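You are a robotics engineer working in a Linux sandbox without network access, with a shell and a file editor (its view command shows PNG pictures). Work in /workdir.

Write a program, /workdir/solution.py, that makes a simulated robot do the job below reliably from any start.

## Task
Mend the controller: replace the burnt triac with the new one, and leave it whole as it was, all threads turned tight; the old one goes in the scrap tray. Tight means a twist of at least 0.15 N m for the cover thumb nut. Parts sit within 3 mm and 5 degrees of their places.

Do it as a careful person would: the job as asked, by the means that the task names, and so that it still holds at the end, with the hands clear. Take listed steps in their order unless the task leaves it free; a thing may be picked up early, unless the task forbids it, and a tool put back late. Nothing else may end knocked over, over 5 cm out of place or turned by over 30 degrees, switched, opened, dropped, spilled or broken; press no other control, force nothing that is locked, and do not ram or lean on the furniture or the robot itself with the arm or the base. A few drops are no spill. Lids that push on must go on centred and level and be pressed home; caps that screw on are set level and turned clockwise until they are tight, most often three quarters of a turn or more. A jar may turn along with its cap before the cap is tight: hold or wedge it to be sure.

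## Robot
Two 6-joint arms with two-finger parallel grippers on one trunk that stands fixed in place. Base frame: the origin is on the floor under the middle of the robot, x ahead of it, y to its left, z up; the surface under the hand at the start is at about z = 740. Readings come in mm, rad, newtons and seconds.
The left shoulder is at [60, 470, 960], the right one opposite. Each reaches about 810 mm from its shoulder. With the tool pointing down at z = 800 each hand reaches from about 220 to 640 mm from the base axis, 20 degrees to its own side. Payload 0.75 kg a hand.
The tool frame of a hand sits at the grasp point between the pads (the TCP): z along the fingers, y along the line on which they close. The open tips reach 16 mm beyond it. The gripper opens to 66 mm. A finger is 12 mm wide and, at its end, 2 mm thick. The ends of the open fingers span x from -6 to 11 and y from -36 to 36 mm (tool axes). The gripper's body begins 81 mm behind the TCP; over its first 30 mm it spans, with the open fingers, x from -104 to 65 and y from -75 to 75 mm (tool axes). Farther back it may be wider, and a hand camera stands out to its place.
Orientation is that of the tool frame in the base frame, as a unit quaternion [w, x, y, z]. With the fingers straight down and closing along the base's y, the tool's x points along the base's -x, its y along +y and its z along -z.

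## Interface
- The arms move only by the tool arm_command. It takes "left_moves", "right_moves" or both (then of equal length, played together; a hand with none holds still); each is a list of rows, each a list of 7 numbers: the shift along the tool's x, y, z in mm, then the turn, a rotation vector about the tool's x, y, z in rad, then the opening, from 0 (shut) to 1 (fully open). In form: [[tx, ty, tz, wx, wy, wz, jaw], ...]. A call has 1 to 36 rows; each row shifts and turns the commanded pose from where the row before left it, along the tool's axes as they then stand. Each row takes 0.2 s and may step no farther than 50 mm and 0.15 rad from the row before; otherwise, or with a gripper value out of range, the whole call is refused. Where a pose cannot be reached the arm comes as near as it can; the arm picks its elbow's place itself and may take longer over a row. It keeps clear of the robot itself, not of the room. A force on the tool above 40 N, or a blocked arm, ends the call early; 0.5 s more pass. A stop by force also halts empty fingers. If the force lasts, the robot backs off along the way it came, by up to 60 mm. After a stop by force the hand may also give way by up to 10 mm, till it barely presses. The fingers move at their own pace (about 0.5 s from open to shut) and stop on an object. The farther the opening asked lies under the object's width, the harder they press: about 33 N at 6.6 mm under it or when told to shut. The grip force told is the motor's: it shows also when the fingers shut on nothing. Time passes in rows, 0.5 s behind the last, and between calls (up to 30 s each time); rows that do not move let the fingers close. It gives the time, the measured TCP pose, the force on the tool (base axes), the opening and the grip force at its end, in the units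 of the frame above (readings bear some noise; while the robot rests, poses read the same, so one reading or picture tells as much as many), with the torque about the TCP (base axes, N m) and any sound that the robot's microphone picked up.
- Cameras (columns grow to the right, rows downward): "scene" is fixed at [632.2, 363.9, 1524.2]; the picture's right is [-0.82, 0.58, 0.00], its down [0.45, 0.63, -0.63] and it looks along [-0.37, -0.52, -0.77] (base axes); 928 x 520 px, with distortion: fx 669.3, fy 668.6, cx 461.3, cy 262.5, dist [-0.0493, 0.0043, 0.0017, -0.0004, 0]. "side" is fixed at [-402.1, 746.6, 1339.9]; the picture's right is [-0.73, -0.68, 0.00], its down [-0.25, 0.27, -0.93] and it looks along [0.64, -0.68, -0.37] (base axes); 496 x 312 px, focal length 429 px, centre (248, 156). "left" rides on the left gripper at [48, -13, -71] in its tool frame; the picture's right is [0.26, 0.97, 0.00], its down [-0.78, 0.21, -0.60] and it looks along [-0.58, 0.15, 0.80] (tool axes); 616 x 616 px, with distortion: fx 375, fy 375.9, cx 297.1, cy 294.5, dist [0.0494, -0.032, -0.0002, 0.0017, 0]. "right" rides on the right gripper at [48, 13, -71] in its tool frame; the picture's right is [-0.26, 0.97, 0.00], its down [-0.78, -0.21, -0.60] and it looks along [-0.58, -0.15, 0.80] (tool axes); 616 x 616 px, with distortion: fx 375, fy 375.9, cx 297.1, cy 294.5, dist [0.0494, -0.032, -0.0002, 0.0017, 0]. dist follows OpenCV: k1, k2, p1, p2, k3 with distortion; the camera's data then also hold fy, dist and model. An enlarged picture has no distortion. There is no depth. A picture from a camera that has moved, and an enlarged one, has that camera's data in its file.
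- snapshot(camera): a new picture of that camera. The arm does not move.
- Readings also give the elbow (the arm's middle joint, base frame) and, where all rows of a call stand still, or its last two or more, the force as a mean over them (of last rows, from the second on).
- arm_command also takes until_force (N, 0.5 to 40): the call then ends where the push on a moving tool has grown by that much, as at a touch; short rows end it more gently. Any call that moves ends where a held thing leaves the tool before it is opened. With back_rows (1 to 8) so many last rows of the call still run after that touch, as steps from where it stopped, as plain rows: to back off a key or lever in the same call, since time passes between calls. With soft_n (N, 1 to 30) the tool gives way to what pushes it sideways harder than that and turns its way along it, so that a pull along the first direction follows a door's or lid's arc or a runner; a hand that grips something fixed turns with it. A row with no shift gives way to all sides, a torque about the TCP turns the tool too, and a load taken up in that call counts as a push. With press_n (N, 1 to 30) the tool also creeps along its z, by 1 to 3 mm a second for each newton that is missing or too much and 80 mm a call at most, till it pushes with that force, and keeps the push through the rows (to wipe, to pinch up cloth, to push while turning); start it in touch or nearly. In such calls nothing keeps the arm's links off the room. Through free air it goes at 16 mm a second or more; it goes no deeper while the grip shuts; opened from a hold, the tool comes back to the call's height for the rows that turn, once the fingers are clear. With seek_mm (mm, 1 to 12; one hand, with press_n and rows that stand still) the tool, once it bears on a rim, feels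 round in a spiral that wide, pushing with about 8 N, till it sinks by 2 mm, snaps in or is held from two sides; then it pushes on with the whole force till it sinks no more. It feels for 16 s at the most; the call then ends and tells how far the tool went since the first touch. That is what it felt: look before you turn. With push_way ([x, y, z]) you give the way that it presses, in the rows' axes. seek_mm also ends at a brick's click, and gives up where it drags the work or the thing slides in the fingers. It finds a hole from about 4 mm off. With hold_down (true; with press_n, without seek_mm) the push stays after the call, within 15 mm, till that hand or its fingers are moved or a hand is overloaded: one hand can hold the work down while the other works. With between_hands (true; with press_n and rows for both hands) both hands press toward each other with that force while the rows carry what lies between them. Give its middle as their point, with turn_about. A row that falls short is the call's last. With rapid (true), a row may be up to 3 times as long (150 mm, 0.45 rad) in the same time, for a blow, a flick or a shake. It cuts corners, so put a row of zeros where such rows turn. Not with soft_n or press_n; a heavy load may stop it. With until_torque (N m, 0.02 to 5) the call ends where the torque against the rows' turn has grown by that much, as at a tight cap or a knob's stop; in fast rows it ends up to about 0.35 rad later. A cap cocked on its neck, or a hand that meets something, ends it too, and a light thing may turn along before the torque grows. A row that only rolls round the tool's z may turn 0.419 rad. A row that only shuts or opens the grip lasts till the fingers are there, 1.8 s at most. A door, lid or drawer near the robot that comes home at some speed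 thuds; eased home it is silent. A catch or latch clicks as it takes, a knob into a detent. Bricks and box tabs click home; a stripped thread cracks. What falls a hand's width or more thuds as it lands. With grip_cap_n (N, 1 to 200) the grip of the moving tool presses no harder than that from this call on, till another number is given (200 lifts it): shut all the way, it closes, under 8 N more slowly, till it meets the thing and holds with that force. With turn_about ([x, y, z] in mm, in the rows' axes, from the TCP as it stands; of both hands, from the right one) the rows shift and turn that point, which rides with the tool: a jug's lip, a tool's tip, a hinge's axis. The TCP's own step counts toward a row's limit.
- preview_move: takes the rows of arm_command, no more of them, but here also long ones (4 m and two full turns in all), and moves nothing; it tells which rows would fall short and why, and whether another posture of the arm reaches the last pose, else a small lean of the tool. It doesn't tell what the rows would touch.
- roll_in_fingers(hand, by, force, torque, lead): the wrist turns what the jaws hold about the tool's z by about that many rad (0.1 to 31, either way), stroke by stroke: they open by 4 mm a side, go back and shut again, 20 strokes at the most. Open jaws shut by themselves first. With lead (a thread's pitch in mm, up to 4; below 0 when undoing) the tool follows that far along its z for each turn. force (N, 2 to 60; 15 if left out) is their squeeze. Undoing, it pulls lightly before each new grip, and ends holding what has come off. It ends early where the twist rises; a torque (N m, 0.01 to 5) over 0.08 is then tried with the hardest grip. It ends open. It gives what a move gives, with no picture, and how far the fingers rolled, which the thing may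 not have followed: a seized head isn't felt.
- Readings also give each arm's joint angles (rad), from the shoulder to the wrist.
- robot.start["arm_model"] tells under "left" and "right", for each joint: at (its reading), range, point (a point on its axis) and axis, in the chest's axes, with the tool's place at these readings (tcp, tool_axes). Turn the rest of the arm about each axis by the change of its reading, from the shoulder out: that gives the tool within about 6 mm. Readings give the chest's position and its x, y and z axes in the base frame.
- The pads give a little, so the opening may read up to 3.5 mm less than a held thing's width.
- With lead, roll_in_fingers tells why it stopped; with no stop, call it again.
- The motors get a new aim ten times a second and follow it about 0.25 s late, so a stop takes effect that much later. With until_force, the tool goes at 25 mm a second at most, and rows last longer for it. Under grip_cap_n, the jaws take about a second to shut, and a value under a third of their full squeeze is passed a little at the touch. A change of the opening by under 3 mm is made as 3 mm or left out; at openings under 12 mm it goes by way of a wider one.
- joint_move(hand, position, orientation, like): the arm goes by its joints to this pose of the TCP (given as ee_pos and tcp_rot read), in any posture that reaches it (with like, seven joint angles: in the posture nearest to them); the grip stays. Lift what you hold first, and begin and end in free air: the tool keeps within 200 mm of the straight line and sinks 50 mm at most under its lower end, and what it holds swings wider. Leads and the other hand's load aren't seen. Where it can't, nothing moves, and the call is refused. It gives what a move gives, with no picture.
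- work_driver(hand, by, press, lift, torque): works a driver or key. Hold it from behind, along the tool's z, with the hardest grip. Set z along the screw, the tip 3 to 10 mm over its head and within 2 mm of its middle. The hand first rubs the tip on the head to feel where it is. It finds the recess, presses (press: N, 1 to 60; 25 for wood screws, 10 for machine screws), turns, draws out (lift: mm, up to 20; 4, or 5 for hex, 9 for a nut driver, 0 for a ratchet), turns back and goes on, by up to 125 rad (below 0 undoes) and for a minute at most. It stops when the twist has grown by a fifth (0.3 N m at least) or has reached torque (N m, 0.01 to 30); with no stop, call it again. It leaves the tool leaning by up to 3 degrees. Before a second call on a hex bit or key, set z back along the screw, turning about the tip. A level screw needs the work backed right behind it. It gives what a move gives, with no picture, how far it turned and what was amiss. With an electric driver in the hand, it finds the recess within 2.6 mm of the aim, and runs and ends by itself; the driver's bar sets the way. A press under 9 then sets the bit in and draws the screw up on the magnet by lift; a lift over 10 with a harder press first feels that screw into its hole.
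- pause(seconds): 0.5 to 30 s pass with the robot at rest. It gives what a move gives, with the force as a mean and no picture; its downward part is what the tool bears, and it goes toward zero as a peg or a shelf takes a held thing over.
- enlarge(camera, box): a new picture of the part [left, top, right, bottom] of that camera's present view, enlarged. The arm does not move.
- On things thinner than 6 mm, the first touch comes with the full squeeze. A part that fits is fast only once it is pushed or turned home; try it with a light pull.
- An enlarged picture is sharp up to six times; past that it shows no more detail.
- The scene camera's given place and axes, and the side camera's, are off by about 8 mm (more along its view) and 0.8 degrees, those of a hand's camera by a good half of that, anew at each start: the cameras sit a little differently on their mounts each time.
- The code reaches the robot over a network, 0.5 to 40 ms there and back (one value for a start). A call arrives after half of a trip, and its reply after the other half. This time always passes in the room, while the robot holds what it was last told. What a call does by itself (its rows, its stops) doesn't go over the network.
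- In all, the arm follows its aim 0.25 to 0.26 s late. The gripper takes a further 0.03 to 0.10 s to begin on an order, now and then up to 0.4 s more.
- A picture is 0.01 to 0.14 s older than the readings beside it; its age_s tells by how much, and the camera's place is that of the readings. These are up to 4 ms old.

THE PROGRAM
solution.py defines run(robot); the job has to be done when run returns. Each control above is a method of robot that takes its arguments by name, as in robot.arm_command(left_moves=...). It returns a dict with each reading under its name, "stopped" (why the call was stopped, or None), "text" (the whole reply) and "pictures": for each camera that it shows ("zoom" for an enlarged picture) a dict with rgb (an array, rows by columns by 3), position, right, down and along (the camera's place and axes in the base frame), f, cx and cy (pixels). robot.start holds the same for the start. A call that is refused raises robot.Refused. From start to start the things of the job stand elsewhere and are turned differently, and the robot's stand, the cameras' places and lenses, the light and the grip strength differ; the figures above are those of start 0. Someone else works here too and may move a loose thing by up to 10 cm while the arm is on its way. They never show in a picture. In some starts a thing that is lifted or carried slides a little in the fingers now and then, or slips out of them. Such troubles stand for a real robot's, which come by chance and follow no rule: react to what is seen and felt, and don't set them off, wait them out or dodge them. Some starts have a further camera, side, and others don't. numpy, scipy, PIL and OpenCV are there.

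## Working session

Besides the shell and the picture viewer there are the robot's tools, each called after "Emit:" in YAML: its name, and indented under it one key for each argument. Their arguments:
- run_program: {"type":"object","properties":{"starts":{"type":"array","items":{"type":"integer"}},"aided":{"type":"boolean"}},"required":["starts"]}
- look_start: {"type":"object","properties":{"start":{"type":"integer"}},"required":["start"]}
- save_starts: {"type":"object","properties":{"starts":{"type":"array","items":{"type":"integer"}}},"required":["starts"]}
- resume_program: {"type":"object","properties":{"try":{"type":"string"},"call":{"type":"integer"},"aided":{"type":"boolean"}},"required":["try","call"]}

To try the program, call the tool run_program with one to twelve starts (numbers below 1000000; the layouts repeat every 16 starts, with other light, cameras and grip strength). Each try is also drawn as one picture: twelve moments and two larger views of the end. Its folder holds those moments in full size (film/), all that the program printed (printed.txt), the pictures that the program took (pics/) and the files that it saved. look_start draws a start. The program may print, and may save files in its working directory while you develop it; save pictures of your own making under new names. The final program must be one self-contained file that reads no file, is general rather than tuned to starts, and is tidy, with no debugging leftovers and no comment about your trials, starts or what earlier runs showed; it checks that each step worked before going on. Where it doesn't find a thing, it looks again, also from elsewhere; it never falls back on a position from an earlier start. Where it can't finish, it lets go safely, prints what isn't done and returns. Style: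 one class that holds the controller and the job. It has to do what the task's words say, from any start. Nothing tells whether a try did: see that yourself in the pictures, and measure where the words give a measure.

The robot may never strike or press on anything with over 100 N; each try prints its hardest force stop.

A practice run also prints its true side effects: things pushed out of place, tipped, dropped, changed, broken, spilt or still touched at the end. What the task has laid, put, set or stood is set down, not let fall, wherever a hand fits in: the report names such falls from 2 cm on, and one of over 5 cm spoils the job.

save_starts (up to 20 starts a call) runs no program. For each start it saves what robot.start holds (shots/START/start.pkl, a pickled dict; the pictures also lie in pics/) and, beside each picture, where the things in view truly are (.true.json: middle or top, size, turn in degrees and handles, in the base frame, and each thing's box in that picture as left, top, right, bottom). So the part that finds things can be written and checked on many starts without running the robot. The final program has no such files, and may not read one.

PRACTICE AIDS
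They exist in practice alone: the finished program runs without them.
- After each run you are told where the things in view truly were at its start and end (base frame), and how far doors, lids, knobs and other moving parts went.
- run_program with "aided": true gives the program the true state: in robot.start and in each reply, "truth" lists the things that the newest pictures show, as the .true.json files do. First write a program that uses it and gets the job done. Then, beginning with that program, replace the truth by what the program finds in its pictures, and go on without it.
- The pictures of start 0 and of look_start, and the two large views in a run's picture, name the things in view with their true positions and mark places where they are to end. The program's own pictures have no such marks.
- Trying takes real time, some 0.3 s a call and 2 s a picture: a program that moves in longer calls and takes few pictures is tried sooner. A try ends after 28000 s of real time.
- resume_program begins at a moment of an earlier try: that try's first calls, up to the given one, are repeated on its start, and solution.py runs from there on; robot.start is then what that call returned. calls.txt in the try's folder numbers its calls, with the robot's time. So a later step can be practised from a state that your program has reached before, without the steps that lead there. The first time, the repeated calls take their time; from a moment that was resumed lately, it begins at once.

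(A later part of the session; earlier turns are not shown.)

```bash
cd /workdir; sed -n '/===== 10/,/===== 11/p' runs/068_start157/log.txt | cut -c1-200; echo; sed -n '/===== 10/,/===== 11/p' runs/068_start156/log.txt | cut -c1-200 | head -40
```

```text
[486] ===== 10 screw the right nut on
[488] controller 0.993 0.922 [-0.26 -0.77  0.29 -0.11  0.08 -0.  ]
[488] plan right nut 1.000 34.538
[490] sight right nut 0.905 1.000 [ 0.4   0.19  1.63  0.04  0.04 -0.  ]
[497] gripped 22.300
[500] hold right nut 0.929 0.833 [-0.47 -0.   -0.12  0.03  0.42  0.  ]
[501] controller 0.996 0.687 [ 0.2   0.4  -0.11 -0.12  0.06 -0.05]
[503] hold right nut 0.943 0.833 [-0.06 -0.    0.1  -0.04 -0.01  0.  ]
[504] controller 0.944 0.663 [ 0.09 -0.24 -0.26 -0.08  0.1   0.02]
[506] lined up [ 0.01 -0.17 12.19 -0.52 -0.42 -0.2 ] [ 0.17 -0.01 13.33]
[507] touch [-1.43 -0.54  6.79  0.14  0.31  0.03]
[508] touch [-1.24 -0.43  6.81 -0.14  0.27  0.03]
[509] touch [-1.3  -0.38  6.69  0.05  0.14 -0.12]
[510] stroke 3.506 33.494 [-0.06  0.06  0.08] 22.300
[514] comes off -0.144 0.984 [-3.41 -3.05  2.53]
[519] sight right nut 0.226 1.000 [-11.69 -16.15   1.27  -0.     0.05  -0.  ]
[519] sight right nut 0.238 1.000 [-11.28 -15.86   2.59  -0.82   2.77   0.  ]
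[519] TROUBLE Trouble: the right nut is not where it was. ['<lambda>', 'screw_on', 'regrip_nut', 'find_again']
[528] controller? 0.964 0.942 [403.03 -94.42 748.92] 0.047
[528] controller? 0.964 0.942 [403.02 -94.4  748.95] 0.047
[528] controller? 0.754 0.942 [403.   -94.36 749.01] -3.094
[531]   spot right nut [ 408.89 -161.47  799.41] 24.101 25.151 0.845 1.000
[531]   spot right nut [ 408.89 -161.47  799.41] 24.101 25.151 0.376 1.000
[531]   spot right nut [ 408.89 -161.47  799.41] 24.101 25.151 0.466 1.000
[531] found right nut [ 404.61 -160.77  806.74] [ 0. -0. -0.]
[534] controller 0.983 0.935 [ 0.03 -0.82 -0.29 -0.07  0.    0.14]
[536] controller 0.966 0.822 [ 0.05 -0.07 -0.01 -0.12  0.13 -0.05]
[540] sight right nut 0.810 1.000 [-0.43  0.31  1.05 -0.02 -0.02 -0.  ]
[551] comes off 0.083 0.793 [-4.82 -1.21  0.27]
[556] sight right nut 0.917 1.000 [ 0.94 -1.47  1.53 -0.06  0.05 -0.  ]
[562] stroke 5.683 27.811 [0.12 0.08 0.06] 22.300
[565] sight right nut 0.893 1.000 [-0.81  0.2   1.52 -0.04  0.12 -0.  ]
[568] stroke 5.692 22.119 [0.04 0.19 0.07] 22.300
[571] sight right nut 0.893 1.000 [ 0.57  0.31  1.52 -0.06  0.13 -0.  ]
[577] stroke 5.681 16.438 [0.   0.2  0.05] 22.300
[580] sight right nut 0.893 1.000 [-0.97 -0.23  1.42 -0.05  0.11 -0.  ]
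[585] stroke 5.683 10.755 [0.02 0.08 0.09] 22.300
[588] sight right nut 0.905 1.000 [-0.74 -0.16  1.42 -0.06  0.09  0.  ]
[593] stroke 5.698 5.057 [0.16 0.15 0.06] 22.300
[596] sight right nut 0.917 1.000 [-2.24  1.38  1.32 -0.03  0.09 -0.  ]
[602] stroke 5.704 0 [0.16 0.07 0.05] 22.300
[605] sight right nut 0.869 1.000 [-1.24 -0.09  1.24 -0.06  0.07 -0.  ]
[610] !! stopped in row 31 (right hand): the torque grew by the amount asked; the co []
[610] stroke 2.327 0 [-0.11 -0.11 -0.16] 22.300
[622] sight right nut 0.905 1.000 [-2.57 -0.27  0.48 -0.08  0.06 -0.  ]
[640] tighten [0.06 0.09 0.07 0.06 0.07 0.11 0.13 0.15 0.2  0.22 0.23 0.3 ]
[644] TRUTH [('cream cover', [404, -95, 790], -90, 0), ('triac', [404, -65, 772], -91, 0), ('cover thumb nu', [333, -335, 757], -55, 0), ('cover thumb nu', [403, -161, 801], -41, 0), ('black controll'
[644] CHECKPOINT s11 t 767.600
[644] ===== 11 screw the left nut on

[436] ===== 10 screw the right nut on
[438] controller 0.982 0.889 [ 0.59 -1.81 -0.44 -0.06 -0.17 -0.09]
[438] plan right nut 1.000 14.052
[440] sight right nut 0.798 1.000 [ 0.09 -1.22  0.33 -0.01 -0.02 -0.  ]
[447] gripped 22.100
[450] hold right nut 0.957 0.821 [-1.11  0.   -0.06  0.07  0.57 -0.  ]
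[451] controller 1.000 0.687 [ 0.43  2.48  0.95  0.01 -0.09  0.11]
[453] hold right nut 0.971 0.821 [ 0.14  0.02 -0.14  0.02  0.28 -0.  ]
[454] controller 0.945 0.675 [-0.53 -0.74 -0.69 -0.   -0.11  0.04]
[458] lined up [-0.28  0.17 11.71 -0.64  0.02  0.05] [-0.07  0.02 14.03]
[459] touch [-0.26  1.3   7.    0.09 -0.06  0.13]
[460] touch [-0.14  1.5   7.    0.13 -0.1   0.19]
[461] touch [-0.12  1.52  7.    0.21 -0.18  0.19]
[462] stroke 3.590 33.410 [-0.07  0.15  0.09] 22.100
[466] comes off 0.940 0.573 [ 0.24 -3.89  8.57]
[469] hold right nut 0.926 0.810 [-0.84  0.06 -0.7   0.16  3.88 -0.02]
[470] controller 0.991 0.681 [ 0.    0.04  0.27  0.02 -0.08  0.14]
[472] hold right nut 0.940 0.798 [ 0.14  0.01 -0.17  0.09  0.25 -0.01]
[473] controller 0.918 0.672 [-0.05  0.12 -0.45  0.17 -0.09 -0.06]
[474] lined up [ 0.06 -0.4  10.52 -0.23  0.19  0.03] [ 0.13  0.09 12.83]
[474] TROUBLE Trouble: the right nut sits askew in the fingers. ['<lambda>', 'screw_on', 'start_nut']
[481] free? 96 2
[483] hold right nut 0.955 0.798 [-0.07 -0.04  0.13  0.06 -0.05  0.  ]
[485] put right nut [-1.97 -0.29  0.15  0.05  0.01  0.39]
[491] controller? 0.997 1.000 [380.74 -87.5  752.26] 0.013
[491] controller? 0.997 1.000 [380.74 -87.51 752.26] 0.013
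[491] controller? 0.799 1.000 [380.72 -87.49 752.27] -3.128
[493] controller 1.000 0.899 [ 0.65 -0.04 -1.28  0.03 -0.18  0.35]
[493] plan right nut 1.000 13.176
[495] sight right nut 0.774 1.000 [-0.22 -1.04  0.15 -0.01  0.   -0.  ]
[500] gripped 22.100
[503] hold right nut 0.941 0.810 [-0.7   0.05 -0.09  0.05  0.63 -0.01]
[504] controller 1.000 0.696 [-0.18 -0.52  0.76 -0.03 -0.07 -0.14]
[506] hold right nut 0.957 0.821 [-0.09  0.    0.09 -0.01 -0.13 -0.  ]
[507] controller 0.931 0.666 [ 0.14 -0.   -0.01 -0.01 -0.14 -0.01]
[508] lined up [ 0.3  -0.39  9.83 -0.08 -0.19 -0.29] [ 0.05  0.06 13.  ]
[509] touch [ 0.84 -0.83  6.38  0.09 -0.03  0.3 ]
[510] touch [ 0.97 -0.75  6.37 -0.11  0.18  0.3 ]
[511] touch [ 0.84 -0.81  6.38  0.13 -0.07  0.18]
[512] stroke 3.597 33.403 [-0.09 -0.02  0.03] 22.100
```

```bash
cd /workdir; ls; wc -l src/*; cat final.py; cat ed.py
```

```text
a1.py
a10.py
a11.py
a12.py
a13.py
a14.py
a15.py
a16.py
a17.py
a18.py
a19.py
a2.py
a20.py
a21.py
a22.py
a23.py
a24.py
a25.py
a26.py
a27.py
a28.py
a29.py
a3.py
a30.py
a31.py
a32.py
a33.py
a34.py
a35.py
a36.py
a37.py
a4.py
a5.py
a6.py
a7.py
a8.py
a9.py
ba.py
build.py
dev.py
e1.py
e10.py
e11.py
e12.py
e13.py
e14.py
e15.py
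e16.py
e17.py
e18.py
e19.py
e2.py
e20.py
e21.py
e22.py
e23.py
e24.py
e25.py
e26.py
e27.py
e28.py
e29.py
e3.py
e30.py
e31.py
e32.py
e33.py
e34.py
e35.py
e36.py
e37.py
e38.py
e39.py
e4.py
e5.py
e6.py
e7.py
e8.py
e9.py
ed.py
final.py
final_v051.py
full.py
kin.py
lib0.py
mk_check.py
mont.py
pf.py
pics
pv.py
rep.py
rep2.py
runs
shots
solution.py
src
src_old1
src_old2
src_old3
src_old4
src_old5
src_old6
src_old7
start0
t1.py
t10.py
t11.py
t2.py
t3.py
t4.py
t5.py
t6.py
t7.py
t8.py
t9.py
view
vis0.py
vis1.py
   194 src/arm.py
    68 src/devtail.py
    65 src/geo.py
    10 src/head.py
   400 src/job.py
   333 src/shapes.py
   562 src/steps.py
   224 src/view.py
   268 src/work.py
  2124 total
# final.py: build the tidy program
import ast,re,sys
s=''.join(open(f'src/{f}.py').read() for f in('head','geo','view','shapes','arm','job','work','steps'))
def islog(n): return isinstance(n,ast.Expr) and isinstance(n.value,ast.Call) and getattr(n.value.func,'id','')=='log'
drop=set()
for n in ast.walk(ast.parse(s)):
    if islog(n) or (isinstance(n,(ast.If,ast.For)) and not n.orelse and all(islog(b) for b in n.body)):
        drop|=set(range(n.lineno-1,n.end_lineno))
s='\n'.join(l for k,l in enumerate(s.split('\n')) if k not in drop and not l.endswith('# LOG'))
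tree=ast.parse(s)
words=re.findall(r'\w+',s)
from collections import Counter
C=Counter(words)
for n in ast.walk(tree):
    if isinstance(n,ast.FunctionDef):
        if C[n.name]<2 and n.name not in('run','__init__'): print('unused def',n.name)
        stores={x.id for x in ast.walk(n) if isinstance(x,ast.Name) and isinstance(x.ctx,ast.Store)}|{a.arg for a in n.args.args}
        loads={x.id for x in ast.walk(n) if isinstance(x,ast.Name) and isinstance(x.ctx,ast.Load)}
        u=stores-loads-{'_','self','eye'}
        if u: print('unused in',n.name,u)
for n in tree.body:
    if isinstance(n,ast.Assign):
        for x in ast.walk(n):
            if isinstance(x,ast.Name) and isinstance(x.ctx,ast.Store) and C[x.id]<2: print('unused const',x.id)
import builtins
defined={x.id for x in ast.walk(tree) if isinstance(x,ast.Name) and isinstance(x.ctx,ast.Store)}|{n.name for n in ast.walk(tree) if isinstance(n,(ast.FunctionDef,ast.ClassDef,ast.ExceptHandler))}|{a.arg for a in ast.walk(tree) if isinstance(a,ast.arg)}|{a.asname or a.name for a in ast.walk(tree) if isinstance(a,ast.alias)}|set(dir(builtins))
print('undefined',{x.id for x in ast.walk(tree) if isinstance(x,ast.Name)}-defined)
attrs={x.attr for x in ast.walk(tree) if isinstance(x,ast.Attribute) and getattr(x.value,'id','')=='self' and isinstance(x.ctx,ast.Load)}
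print('no attr',attrs-defined-{x.attr for x in ast.walk(tree) if isinstance(x,ast.Attribute) and isinstance(x.ctx,ast.Store)})
print('long',[k+1 for k,l in enumerate(s.split('\n')) if len(l)>120])
open(sys.argv[1] if len(sys.argv)>1 else 'solution.py','w').write(s); print(len(s.split('\n')),'lines')
import re
def sub(fn, a, b, n=1):
    fn='/workdir/src/%s.py'%fn
    s=open(fn).read()
    assert s.count(a)>=1, (fn,a)
    assert n!=1 or s.count(a)==1, (fn,a,s.count(a))
    open(fn,'w').write(s.replace(a,b))
def func(fn, name, new):
    """replace a method (or a module function if name starts with a dot)"""
    fn='/workdir/src/%s.py'%fn
    s=open(fn).read()
    if name[0]=='.':
        m=re.search(r'^def %s\(.*?(?=^[^ \n]|\Z)'%name[1:], s, re.S|re.M); gap='\n\n\n'
    else:
        m=re.search(r'^    def %s\(.*?(?=^    def |^    # ---|^[^ \n]|\Z)'%name, s, re.S|re.M)
        gap='\n\n' if m and m.end()<len(s) else '\n'
    assert m,(fn,name)
    open(fn,'w').write(s[:m.start()]+(new.lstrip('\n').rstrip()+gap if new.strip() else '')+s[m.end():])
```

```bash
cd /workdir; cat src/head.py src/geo.py src/view.py src/shapes.py
```

```text
"""Replace the burnt triac of the controller and put the controller together again."""
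from contextlib import suppress
from types import SimpleNamespace

import cv2
import numpy as np
from scipy.optimize import least_squares
from scipy.spatial.transform import Rotation


# ---------------------------------------------------------------- geometry

UP = np.array([0.0, 0.0, 1.0])


def rot(vec):
    """Rotation matrix of a rotation vector."""
    return cv2.Rodrigues(np.asarray(vec, float))[0]


def rotvec(R):
    return Rotation.from_matrix(R).as_rotvec()


def pose(p=(0, 0, 0), R=np.eye(3)):
    T = np.eye(4)
    T[:3, :3], T[:3, 3] = R, p
    return T


def twist(x):
    """Pose from a shift and a rotation vector."""
    return pose(x[:3], rot(x[3:6]))


def inverse(T):
    return pose(-T[:3, :3].T @ T[:3, 3], T[:3, :3].T)


def apply(T, points):
    return np.asarray(points, float) @ T[:3, :3].T + T[:3, 3]


def unit(v):
    v = np.asarray(v, float)
    return v / (np.linalg.norm(v, axis=-1, keepdims=True) + 1e-12)


def flat(p, yaw=0.0):
    """Upright pose at p."""
    return pose(p, rot(UP * yaw))


def raised(T, height):
    return pose(UP * height) @ T


def yaw_of(T):
    return np.arctan2(T[1, 0] - T[0, 1], T[0, 0] + T[1, 1])


def minimise(residuals, x, rounds=6):
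    """Least squares by Gauss-Newton steps."""
    x = np.array(x, float)
    for _ in range(rounds):
        r = residuals(x)
        J = np.array([(residuals(x + step) - r) / 1e-5 for step in np.eye(len(x)) * 1e-5]).T
        x = x - np.linalg.lstsq(J, r, rcond=None)[0]
    return x


def square_up(T):
    return pose(T[:3, 3], Rotation.from_matrix(T[:3, :3]).as_matrix())


# ---------------------------------------------------------------- pictures

def make_view(picture):
    """One picture with its lens. Pixel centres lie on whole numbers."""
    rgb = np.ascontiguousarray(picture['rgb'])
    image = cv2.GaussianBlur(rgb.astype(np.float32), (0, 0), 0.8)
    told = square_up(pose(picture['position'], np.c_[picture['right'], picture['down'], picture['along']]))
    return SimpleNamespace(
        rgb=rgb, image=image, log=np.log(image + 10), size=np.array(rgb.shape[1::-1]),
        f=np.array([picture['f'], picture.get('fy', picture['f'])], float),
        c=np.array([picture['cx'], picture['cy']], float) - 0.5,
        dist=np.array(picture.get('dist', np.zeros(5)), float),
        told=told, pose=told, hidden=np.zeros(rgb.shape[:2], np.uint8), slopes={})


def project(view, points):
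    """Pixels of points given in the camera's frame."""
    z = np.maximum(points[..., 2], 1.0)
    x, y = points[..., 0] / z, points[..., 1] / z
    r = np.minimum(x * x + y * y, 2.0)
    k1, k2, p1, p2, k3 = view.dist
    g = 1 + r * (k1 + r * (k2 + r * k3))
    return np.stack([x * g + 2 * p1 * x * y + p2 * (r + 2 * x * x),
                     y * g + p1 * (r + 2 * y * y) + 2 * p2 * x * y], -1) * view.f + view.c


def pixels(view, points):
    """Pixels of points given in the base frame."""
    return project(view, apply(inverse(view.pose), points))


def rays(view, uv):
    K = np.array([[view.f[0], 0, view.c[0]], [0, view.f[1], view.c[1]], [0, 0, 1]])
    xy = cv2.undistortPoints(np.array(uv, float).reshape(-1, 1, 2), K, view.dist).reshape(-1, 2)
    return np.c_[xy, np.ones(len(xy))]


def on_level(view, uv, z):
    """Where the rays of these pixels meet the height z."""
    d, o = rays(view, uv) @ view.pose[:3, :3].T, view.pose[:3, 3]
    return o + d * ((z - o[2]) / np.minimum(d[:, 2], -1e-3))[:, None]


def in_sight(view, uv, margin=3):
    inside = ((uv >= margin) & (uv < view.size - margin)).all(-1)
    q = np.clip(np.round(uv), 0, view.size - 1).astype(int)
    return inside & (view.hidden[q[..., 1], q[..., 0]] == 0)


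def hull_mask(view, points, grow=0):
    """Mask of the convex hull of points given in the camera's frame."""
    mask = np.zeros_like(view.hidden)
    hull = cv2.convexHull(np.clip(np.round(project(view, points)), -20000, 20000).astype(np.int32))
    cv2.fillConvexPoly(mask, hull, 1)
    if grow:
        cv2.polylines(mask, [hull], True, 1, 2 * grow)
    return mask


def slope(view, tone):
    """Smoothed gradient of a mix of the logarithmic colour channels."""
    key = tuple(tone)
    if key not in view.slopes:
        mix = cv2.GaussianBlur(view.log @ np.array(tone, np.float32), (0, 0), 1.6)
        view.slopes[key] = np.stack([cv2.Sobel(mix, -1, 1, 0), cv2.Sobel(mix, -1, 0, 1)], -1) / 8
    return view.slopes[key]


def likeness(first, second, points, candidates):
    """How well the detail of one picture at some points (base frame) agrees, from -1 to 1, with that of a
    second picture at the best of some other places for these points, give or take a millimetre."""
    def sample(detail, uv):
        return unit(detail[tuple(np.round(uv).astype(int).T[::-1])])

    details = [cv2.GaussianBlur(grey, (0, 0), 2) - cv2.GaussianBlur(grey, (0, 0), 6)
               for grey in (first.log.mean(2), second.log.mean(2))]
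    before, best = pixels(first, points), -1.0
    for places in candidates:
        for shift in 0.8 * np.mgrid[-1:2, -1:2, -1:2].reshape(3, -1).T:
            after = pixels(second, places + shift)
            seen = in_sight(first, before) & in_sight(second, after)
            best = max(best, sample(details[0], before[seen]) @ sample(details[1], after[seen]))
    return best


# An outline is an array with a row for each edge point: its place, the edge's
# direction, a direction into the surface that the edge bounds, and the tone:
# the mix of colour channels that is higher on that surface than beside it.
BRIGHT = (0.33, 0.34, 0.33)
DARK = (-0.33, -0.34, -0.33)
BLACK = (0.67, -1.34, -0.33)
YELLOW = (0.7, 0.3, -1.0)
BLUE = (-0.5, -0.5, 1.0)
GREEN = (-1.0, 1.0, 0.0)
RED = (1.0, -1.0, 0.0)
ANY = (0.0, 0.0, 0.0)


def edge_rows(places, along, inward, tone):
    places = np.asarray(places, float)
    return np.hstack([places] + [np.broadcast_to(v, places.shape) for v in (unit(along), unit(inward), tone)])


def line(a, b, inner, tone, step=2.0, trim=1.0):
    """Straight edge from a to b; inner is any point of the surface that it bounds."""
    a, b = np.array(a, float), np.array(b, float)
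    length = np.linalg.norm(b - a)
    along = (b - a) / length
    inward = np.array(inner, float) - a
    steps = np.linspace(trim, length - trim, max(2, int(length / step)))
    return edge_rows(a + steps[:, None] * along, along, inward - along * (inward @ along), tone)


def polygon(corners, tone, step=2.0, trim=1.0):
    middle = np.mean(corners, axis=0)
    return np.vstack([line(a, b, middle, tone, step, trim) for a, b in zip(corners, np.roll(corners, -1, 0))])


def circle(centre, radius, tone, count=32):
    a = np.arange(count) * 2 * np.pi / count
    out = np.c_[np.cos(a), np.sin(a), 0 * a]
    return edge_rows(centre + radius * out, np.cross(UP, out), -out, tone)


def rectangle(x, y, z):
    return np.array([[-x, -y, z], [x, -y, z], [x, y, z], [-x, y, z]], float)


def image_edges(view, rows, T):
    """Pixels and inward normals of an outline whose pose in the camera is T."""
    uv = project(view, apply(T, rows[:, :3]))
    along = unit(project(view, apply(T, rows[:, :3] + 0.1 * rows[:, 3:6])) - uv)
    inward = project(view, apply(T, rows[:, :3] + 0.1 * rows[:, 6:9])) - uv
    normal = along[:, ::-1] * [1, -1]
    return uv, normal * np.where((normal * inward).sum(1) < 0, -1, 1)[:, None]


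def nearest_edges(view, uv, normal, tones, reach):
    """Search along each normal for an edge of the expected tone: offsets, and which were found."""
    s = np.arange(-reach - 1.5, reach + 1.6, 0.5)
    line_points = uv[:, None] + s[None, :, None] * normal[:, None]
    profile = 0
    for side in (-1, 0, 1):
        grid = (line_points + side * (normal[:, ::-1] * [1, -1])[:, None]).astype(np.float32)
        profile = profile + cv2.remap(view.image, grid[..., 0], grid[..., 1], cv2.INTER_LINEAR,
                                      borderMode=cv2.BORDER_REPLICATE) / 3
    change = profile[:, 2:] - profile[:, :-2]
    strength = np.linalg.norm(change, axis=2)
    relative = change / (profile[:, 1:-1] + 10)
    toned = np.where(np.abs(tones).sum(1)[:, None] > 0, (relative * tones[:, None]).sum(2),
                     np.abs(relative).max(2))
    peak = (strength[:, 1:-1] >= strength[:, 2:]) & (strength[:, 1:-1] > strength[:, :-2])
    peak &= (toned[:, 1:-1] > 0.018) & (strength[:, 1:-1] > 1.8)
    score = peak * np.minimum(toned[:, 1:-1], 0.12) * np.exp(-(s[2:-2] / reach) ** 2)
    best, rows = score.argmax(1) + 1, np.arange(len(uv))
    a, b, c = strength[rows, best - 1], strength[rows, best], strength[rows, best + 1]
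    offset = s[best + 1] + 0.25 * (a - c) / np.minimum(a - 2 * b + c, -1e-6)
    found = score.max(1) > 0
    return np.where(found, offset, 0), found


def best_shifts(view, rows, T, reach, count=2):
    """Image shifts, with scores, at which the outline best meets edges of its tones."""
    toned = np.abs(rows[:, 9:]).sum(1) > 0
    rows = rows[toned] if toned.any() else rows
    rows = rows[::max(1, len(rows) // 110)]
    uv, normal = image_edges(view, rows, T)
    steps = np.arange(-(reach // 2), reach // 2 + 1) * 2
    u = np.round(uv[:, 0]).astype(int)[:, None, None] + steps[None, None, :]
    v = np.round(uv[:, 1]).astype(int)[:, None, None] + steps[None, :, None]
    inside = (u > 0) & (u < view.size[0]) & (v > 0) & (v < view.size[1])
    index = np.clip(v, 0, view.size[1] - 1) * view.size[0] + np.clip(u, 0, view.size[0] - 1)
    inside &= view.hidden.ravel()[index] == 0
    total = np.zeros(index.shape[1:], np.float32)
    for tone in np.unique(rows[:, 9:], axis=0):
        k = (rows[:, 9:] == tone).all(1)
        g = slope(view, tone if tone.any() else DARK).reshape(-1, 2).take(index[k], axis=0)
        nx, ny = normal[k].astype(np.float32).T[:, :, None, None]
        across, along = g[..., 0] * nx + g[..., 1] * ny, g[..., 0] * ny - g[..., 1] * nx
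        across = across if tone.any() else np.abs(across)
        total += (np.clip(across - 1.5 * np.abs(along), 0, 0.05) * inside[k]).sum(0)
    peaks = np.where(total == cv2.dilate(total, np.ones((5, 5))), total, 0).ravel()
    return [(peaks[k] / (0.05 * len(rows)), np.array([steps[k % len(steps)], steps[k // len(steps)]]))
            for k in np.argsort(-peaks)[:count]]


def fit_outlines(parts, x, prior, reaches=(6, 4, 3, 2, 2)):
    """Fit the parameters x so that outlines lie on the pictures' edges.

    parts: (view, shape, place) with shape(eye) the outline as seen from the eye, in the
    thing's own frame, and place(x) the thing's pose in that camera. prior(x): further
    residuals, in units of their spread. Gives x, and for each part the share of its
    points in sight that lie on an edge and the share of its points that are in sight.
    """
    x = np.array(x, float)
    for reach in reaches:
        matches = []
        for view, shape, place in parts:
            T = place(x)
            rows = shape(inverse(T)[:3, 3])
            uv, normal = image_edges(view, rows, T)
            offset, found = nearest_edges(view, uv, normal, rows[:, 9:], reach)
            seen = in_sight(view, uv)
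            matches.append((rows[:, :3], uv + offset[:, None] * normal, normal, found & seen, seen))

        def residuals(x):
            return np.concatenate([((project(view, apply(place(x), m[0])) - m[1]) * m[2]).sum(1)
                                   for (view, _, place), m in zip(parts, matches)] + [prior(x)])

        found = np.concatenate([m[3] for m in matches])
        r = residuals(x)
        J = np.array([(residuals(x + step) - r) / 1e-4 for step in np.eye(len(x)) * 1e-4]).T
        dx = np.zeros(len(x))
        for spread in (0.6, 0.4, 0.3, 0.25):
            left = (r + J @ dx)[:len(found)]
            w = np.r_[found / (1 + (left / (spread * reach)) ** 2) ** 2 / (0.5 * reach) ** 2,
                      np.ones(len(r) - len(found))]
            dx = -np.linalg.solve(J.T @ (J * w[:, None]) + 1e-9 * np.eye(len(x)), J.T @ (w * r))
        x = x + dx
    good = np.split(found & (np.abs(r + J @ dx)[:len(found)] < 0.45 * reaches[-1]),
                    np.cumsum([len(m[3]) for m in matches])[:-1])
    return x, [(g.sum() / max(m[4].sum(), 1), m[4].mean()) for g, m in zip(good, matches)]


# ---------------------------------------------------------------- the things, in mm
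# Frames are upright. The controller's: origin on the mat under its middle, x from its
# labelled front to its back, y along it and away from the knob's end.

COVER_TOP = 44.2
COVER_HALF = (29.0, 78.0)
COVER_THICK = 9.5
COVER_MIDDLE = COVER_TOP - COVER_THICK / 2
SIGN, SIGN_HALF = np.array([4.0, 21.95, COVER_TOP]), np.array([8.8, 13.5])     # the yellow triangle on the cover
STUDS = (-66.0, 66.0)
STUD_TOP = 51.8
SHAFT, SHAFT_TOP = -26.0, 60.0
RIM_TOP = 35.5
SOCKET, SOCKET_TOP, SEAT = 30.0, 14.0, 9.5
KNOB_MIDDLE = 55.4
STROKE = 5.7                                   # rad that the wrist can roll
NUT_PITCH, NUT_TRAVEL = 1.0, 37.0               # mm a turn; rad from the thread's start to the seat
TIGHT, TARGET_TWIST = 0.15, 0.27               # N m
MAT_HALF, MAT_MIDDLE = (104.8, 274.5), (-44.8, 0.0, 0.0)
BOARD_THICK = 11.0                             # the mat's height over the table
STRIPS = ((62.0, -114.8), (62.0, -214.6))      # middles, in the mat's frame
STRIP_TOP = 12.0
COVER_REST = (60.0, -170.0, STRIP_TOP + COVER_THICK / 2)
TRIAC_HALF = np.array([8.0, 15.0, 11.5])       # across its plates, along it, and up to its lettered top
TRAY_HALF, TRAY_FLOOR = np.array([50.0, 40.0, 9.0]), 4.0
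TIP = 16.0                                     # fingertips, along the tool's z
TIPS = np.array([3.6, 0.0, TIP])               # the point between them
FULL_OPENING = 66.0


def finger_corners(side, opening):
    """Front and back of the tip's inner edge, the tip's outer front corner, and two edge directions."""
    def placed(p):
        return np.array(p) * [1, side, 1] + [0, side * opening / 2, 0]
    return (placed([8.57, -0.18, TIP]), placed([-1.3, -0.18, TIP]), placed([8.57, 1.76, TIP]),
            np.array([0.2, 0.434 * side, -1]), np.array([-0.353, 0.097 * side, -1]))


def finger_outline(side, opening):
    front, back, outer, front_way, back_way = finger_corners(side, opening)
    return np.vstack([line(front, back, back + 9 * back_way, DARK, 0.6, 0.8),
                      line(outer, outer + 26 * front_way, back, DARK, 1, 0.8),
                      line(back, back + 26 * back_way, front, DARK, 1, 0.8)])


def finger_hull(side, opening):
    front, back, outer, front_way, back_way = finger_corners(side, opening)
    return np.array([front, back, outer, outer + 72 * front_way, back + 72 * back_way,
                     front + 72 * np.array([0.2, 0.097 * side, -1])])


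def mat_outline(eye):
    parts = [polygon(rectangle(*MAT_HALF, 0), GREEN, 5)]
    parts += [polygon(rectangle(29.8, 4.9, STRIP_TOP) + [x, y, 0], BRIGHT, 3, 1.5) for x, y in STRIPS]
    return np.vstack(parts)


def cover_outline(eye):
    """The cover, in the controller's frame."""
    top = rectangle(*COVER_HALF, COVER_TOP)
    sign = [[-1.9, 8.4, COVER_TOP], [-1.9, 35.5, COVER_TOP], [15.7, 21.95, COVER_TOP]]
    parts = [polygon(top, BRIGHT, 1.8), polygon(sign, YELLOW, 1.0)]
    for a, b in zip(top, np.roll(top, -1, 0)):
        out = unit(np.cross(b - a, UP))
        if unit(eye - (a + b) / 2) @ out > 0.25:
            parts.append(line(a - COVER_THICK * UP, b - COVER_THICK * UP, a, ANY, 3))
    return np.vstack(parts)


def drum_outline(eye, low, high, tone, count=56):
    """What is in view of a drum between two rings (radius, height)."""
    parts, middle = [], (low[1] + high[1]) / 2 * UP
    for (radius, z), outward in ((low, -1), (high, 1)):
        ring = circle(z * UP, radius, tone, count)
        ring[:, 6:9] = unit(middle - ring[:, :3])
        near = ring[:, :2] @ eye[:2] > radius ** 2
        if (eye[2] - z) * outward > 0.15 * np.linalg.norm(eye):
            ring[near, 9:] = ANY
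            parts.append(ring)
        else:
            parts.append(ring[near])
    distance = np.hypot(*eye[:2])
    if distance > 0.7 * np.linalg.norm(eye):
        for side in (-1, 1):
            out = rot(UP * side * np.arccos(low[0] / distance)) @ eye * [1, 1, 0] / distance
            parts.append(line(low[0] * out + low[1] * UP, high[0] * out + high[1] * UP, middle, tone, 1.2, 0.5))
    return np.vstack(parts)


def nut_outline(eye):
    """From above, its flat top and its bore; from elsewhere, also its knurled rim and its collar."""
    height = unit(eye)[2]
    parts = [circle(6.5 * np.sign(height) * UP, 4.0, DARK, 28)] if abs(height) > 0.35 else []
    if height > 0.65:
        top = circle(6.5 * UP, 11.3, YELLOW, 56)
        top[top[:, :2] @ eye[:2] > 0, 9:] = ANY
        return np.vstack(parts + [top])
    parts.append(drum_outline(eye, (11.5, -2.9), (11.5, 6.5), YELLOW) if height > -0.65
                 else circle(-2.7 * UP, 11.9, YELLOW, 40))
    if height < 0.45:
        collar = drum_outline(eye, (7.45, -6.5), (7.45, -3.0), ANY if height < -0.35 else YELLOW, 48)
        parts.append(collar[collar[:, 2] < -3.1])
    return np.vstack(parts)


def knob_outline(eye):
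    """From above, the far side of its shoulder, the near side of its foot and the groove in its top;
    from elsewhere, its silhouette and its bore."""
    height = unit(eye)[2]
    if height > 0.65:
        shoulder, foot = circle(8.05 * UP, 16.2, DARK, 56), circle(-9.5 * UP, 17.0, DARK, 56)
        return np.vstack([shoulder[shoulder[:, :2] @ eye[:2] < 17 ** 2], foot[foot[:, :2] @ eye[:2] > 17 ** 2],
                          circle(9.45 * UP, 13.56, DARK, 24)])
    bore = [circle(-9.5 * UP, 4.3, DARK, 48 if height < -0.65 else 16)] if height < -0.35 else []
    return np.vstack([drum_outline(eye, (16.9, -9.5), (16.2, 8.35), BLACK)] + bore)


def block_outline(eye, half, rounding, tone, step=1.2, trim=2.0):
    """Silhouette of a block with rounded edges, about its middle."""
    parts = []
    for k, along in enumerate(np.eye(3)):
        across = [(k + 1) % 3, (k + 2) % 3]
        for signs in ((1, 1), (1, -1), (-1, 1), (-1, -1)):
            if (eye[across] * signs > half[across]).sum() == 1 and half[k] > trim:
                p = np.zeros(3)
                p[across] = (half[across] - rounding) * signs
                out = unit(np.cross(along, eye - p))
                p += rounding * out * np.sign(out @ p)
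                parts.append(line(p - along * half[k], p + along * half[k], 0 * p, tone, step, trim))
    return np.vstack(parts)


def triac_outline(eye):
    parts = [block_outline(eye, TRIAC_HALF, 1.0, BLUE)]
    if abs(eye[0]) - TRIAC_HALF[0] > 0.25 * np.linalg.norm(eye):
        plate = rectangle(6.4, 9.95, 8.2 * np.sign(eye[0]))[:, ::-1] + 3.0 * UP
        parts.append(polygon(plate, YELLOW, 1.2))
    return np.vstack(parts)


def burnt_outline(eye):
    return block_outline(eye, TRIAC_HALF, 1.0, ANY)


def tray_outline(eye):
    return block_outline(eye, TRAY_HALF, 2.0, RED, 3, 12)


def housing_outline(eye):
    """The open housing: the skyline of its rim, the pot, the studs' ends and the socket's ends."""
    parts = [circle([0, SHAFT, 24.0], 11.85, BRIGHT, 40), circle([0, SHAFT, SHAFT_TOP], 2.95, ANY, 12)]
    parts += [circle([0, y, STUD_TOP], 2.0, ANY, 10) for y in STUDS]
    rim = rectangle(27.55, 76.5, RIM_TOP - 1.5)
    for a, b in zip(rim, np.roll(rim, -1, 0)):
        up = unit(np.cross(b - a, eye - a))
        up *= 1.5 * np.sign(up[2])
        parts.append(line(a + up, b + up, a, BRIGHT, 2, 4))
    return np.vstack(parts)


def moved(shape, T):
    """The shape of a thing that stands at T, as a shape in the outer frame."""
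    def outline(eye):
        rows = shape(apply(inverse(T), eye))
        return np.hstack([apply(T, rows[:, :3]), rows[:, 3:6] @ T[:3, :3].T, rows[:, 6:9] @ T[:3, :3].T, rows[:, 9:]])
    return outline


def closed_outline(eye):
    """The controller with its cover, nuts and knob."""
    parts = [cover_outline(eye), moved(knob_outline, pose([0, SHAFT, KNOB_MIDDLE]))(eye)[::2]]
    return np.vstack(parts + [moved(nut_outline, pose([0, y, COVER_TOP + 6.5]))(eye)[::3] for y in STUDS])


def stud_shift(A, B):
    """How far, at most, the studs move across the mat between two poses of the controller."""
    ends = [[0, y, RIM_TOP] for y in STUDS]
    return np.linalg.norm((apply(A, ends) - apply(B, ends))[:, :2], axis=1).max()


def make_thing(name, shape, half, colour, seat=None, turns=0, rests=((0, 0, 0),)):
    """A part, with its frame at its middle. seat: its place in the controller. turns: how many
    different looks it has as it is turned round; 0 for a round thing. rests: the ways it can lie."""
    return SimpleNamespace(name=name, shape=shape, half=np.array(half, float), colour=colour, turns=turns,
                           rests=[rot(turn) for turn in rests],
                           seat=None if seat is None else pose(seat), fitted=seat is not None, pose=None,
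                           missing=False, turned=0.0)


def corners(half):
    return np.array([[x, y, z] for x in (-1, 1) for y in (-1, 1) for z in (-1, 1)]) * half


def box_distance(points, T, half):
    """Least distance of points from a box; below zero inside it."""
    beyond = np.abs(apply(inverse(T), points)) - half
    return (np.linalg.norm(np.maximum(beyond, 0), axis=1) + np.minimum(beyond.max(1), 0)).min()


def box_points(half, step):
    """Points all over a box."""
    axes = [np.linspace(-h, h, int(2 * h / step) + 2) for h in half]
    points = np.stack(np.meshgrid(*axes), -1).reshape(-1, 3)
    return points[(np.abs(points) >= half).any(1)]


HAND_BODY = np.vstack([box_points([84.5, 75, 15], 18) + [-19.5, 0, -96], box_points([12, 30, 15], 18) + [-108, 0, -135],
                       box_points([20, 35, 10], 18) + [50, 0, -80]])


def hand_points(opening):
    """Points on the fingers and the gripper's body, in the tool's frame."""
    parts = [HAND_BODY]
    for side in (-1, 1):
        front, back, outer, front_way, back_way = finger_corners(side, opening)
        along = np.r_[0:40:4, 40:90:8][:, None]
        parts += [outer + along * front_way, back + along * back_way, front + along * [0.2, 0.097 * side, -1]]
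    return np.vstack(parts)


def resting(T):
    """The pose nearest to T in which one of the thing's axes is upright."""
    axis = T[:3, np.abs(T[2, :3]).argmax()]
    tip = np.cross(axis * np.sign(axis[2]), UP)
    return pose(T[:3, 3], rot(unit(tip) * np.arcsin(min(np.linalg.norm(tip), 1))) @ T[:3, :3])


def half_height(thing, T):
    return np.abs(T[2, :3]) @ thing.half


def width_in(thing, grasp):
    """Width of a thing between the fingers."""
    return 2 * thing.half[np.abs(grasp[:3, 1]).argmax()]


def shows_yaw(thing, T):
    """Whether it matters how a thing is turned about the vertical: not for a round one on its foot or head."""
    return thing.turns > 0 or abs(T[2, 2]) < 0.7


def locate(view, shape, guess, spread, reach=24, turns=(0,), scales=(1,), middle=(0, 0, 0)):
    """Pose of a thing near a guessed one (base frame), how well it fits, and how much of it is in sight.

    spread: how far the guess may be off, along and about the thing's own axes (mm, rad).
    """
    T = inverse(view.pose) @ guess
    spread = np.array(spread, float)
    per_mm = view.f[0] / np.linalg.norm(apply(T, middle))
    reaches = np.round(np.maximum([6, 4, 3, 2, 2], per_mm * np.array([1.3, 0.9, 0.6, 0.5, 0.5])))
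    starts = []
    for turn in turns:
        for scale in scales:
            S = T @ pose(middle) @ flat(0 * UP, turn) @ pose(-np.array(middle))
            S[:3, 3] += (scale - 1) * apply(S, middle)
            starts += [(score, shift, S) for score, shift in best_shifts(view, shape(inverse(S)[:3, 3]), S, reach)]
    starts.sort(key=lambda s: -s[0])
    best = None
    for score, shift, S in starts[:3]:
        if best and score < 0.75 * starts[0][0]:
            break
        centre = apply(S, middle)
        uv = project(view, centre)
        before, after = unit(rays(view, [uv, uv + shift]))
        S = pose((after - before) * np.linalg.norm(centre)) @ S
        offset = inverse(T) @ S
        x, (seen,) = fit_outlines([(view, shape, lambda x: T @ twist(x))],
                                  np.r_[offset[:3, 3], rotvec(offset[:3, :3])], lambda x: x / spread, reaches)
        if best is None or seen[0] * seen[1] > best.fit * best.seen:
            best = SimpleNamespace(pose=guess @ twist(x), fit=seen[0], seen=seen[1])
    return best


def locate_thing(view, thing, guess, spread, reach=24, turns=(0,), scales=(1,), about=(0, 0, 0)):
    """Like locate, for a thing at rest; spread and turns go by the base's axes, about a point of the thing."""
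    turned = pose(0 * UP, guess[:3, :3]) @ pose(-np.array(about, float))
    found = locate(view, moved(thing.shape, turned), pose(apply(guess, about)), spread, reach, turns, scales)
    found.pose = found.pose @ turned
    return found


def colours(view):
    """Green-over-red, green-over-blue and brightness (all logarithmic), balanced on the mat; and the mat."""
    a, b = view.log[..., 1] - view.log[..., 0], view.log[..., 1] - view.log[..., 2]
    light = view.log[..., 1]
    greenish = cv2.erode(((a > 0.11) & (b > 0.0) & (b < 0.5) & (light > 3.9)).astype(np.uint8), np.ones((5, 5))) > 0
    if greenish.sum() > 300:
        greenish &= a > np.percentile(a[greenish], 85) - 0.12
        a, b = a - np.median(a[greenish]) + 0.3, b - np.median(b[greenish]) + 0.22
        light = light - np.median(light[greenish])
    else:
        light = light - 4.7
    return a, b, light, (a > 0.17) & (a < 0.5) & (b > 0.08) & (b < 0.38) & (light > -0.9)


def is_cream(a, b, light):
    return (a > -0.16) & (a < 0.1) & (b < 0.36) & (light > 0.2)


def is_black(a, b, light):
    return (a < 0.15) & (b < 0.35) & (b > -0.2) & (light < -0.15)


def is_burnt(a, b, light):
    return (a < 0.13) & (a > -0.42) & (b < 0.4) & (b > -0.2) & (light < 0.4)


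def is_brass(a, b, light):
    return (a < -0.08) & (b > 0.66)


def is_blue(a, b, light):
    return (a > 0.2) & (b < -0.18)


def is_orange(a, b, light):
    return (a < -0.42) & (a + b < 0.08)


def blobs(mask, least=20, clean=3):
    """Pixels (u, v) of each connected patch of a mask, the largest first."""
    mask = cv2.morphologyEx(mask.astype(np.uint8), cv2.MORPH_OPEN, np.ones((clean, clean)))
    _, labels, stats, _ = cv2.connectedComponentsWithStats(mask)
    order = [k for k in np.argsort(-stats[:, 4]) if k and stats[k, 4] >= least]
    return [np.argwhere(labels == k)[:, ::-1].astype(float) for k in order[:12]]


def footprint(points):
    """Middle, short side, long side and the yaw of the short side, of the least box round points."""
    (x, y), (w, h), angle = cv2.minAreaRect(points[:, :2].astype(np.float32))
    return np.array([x, y]), min(w, h), max(w, h), np.radians(angle) + (np.pi / 2 if w > h else 0)
```

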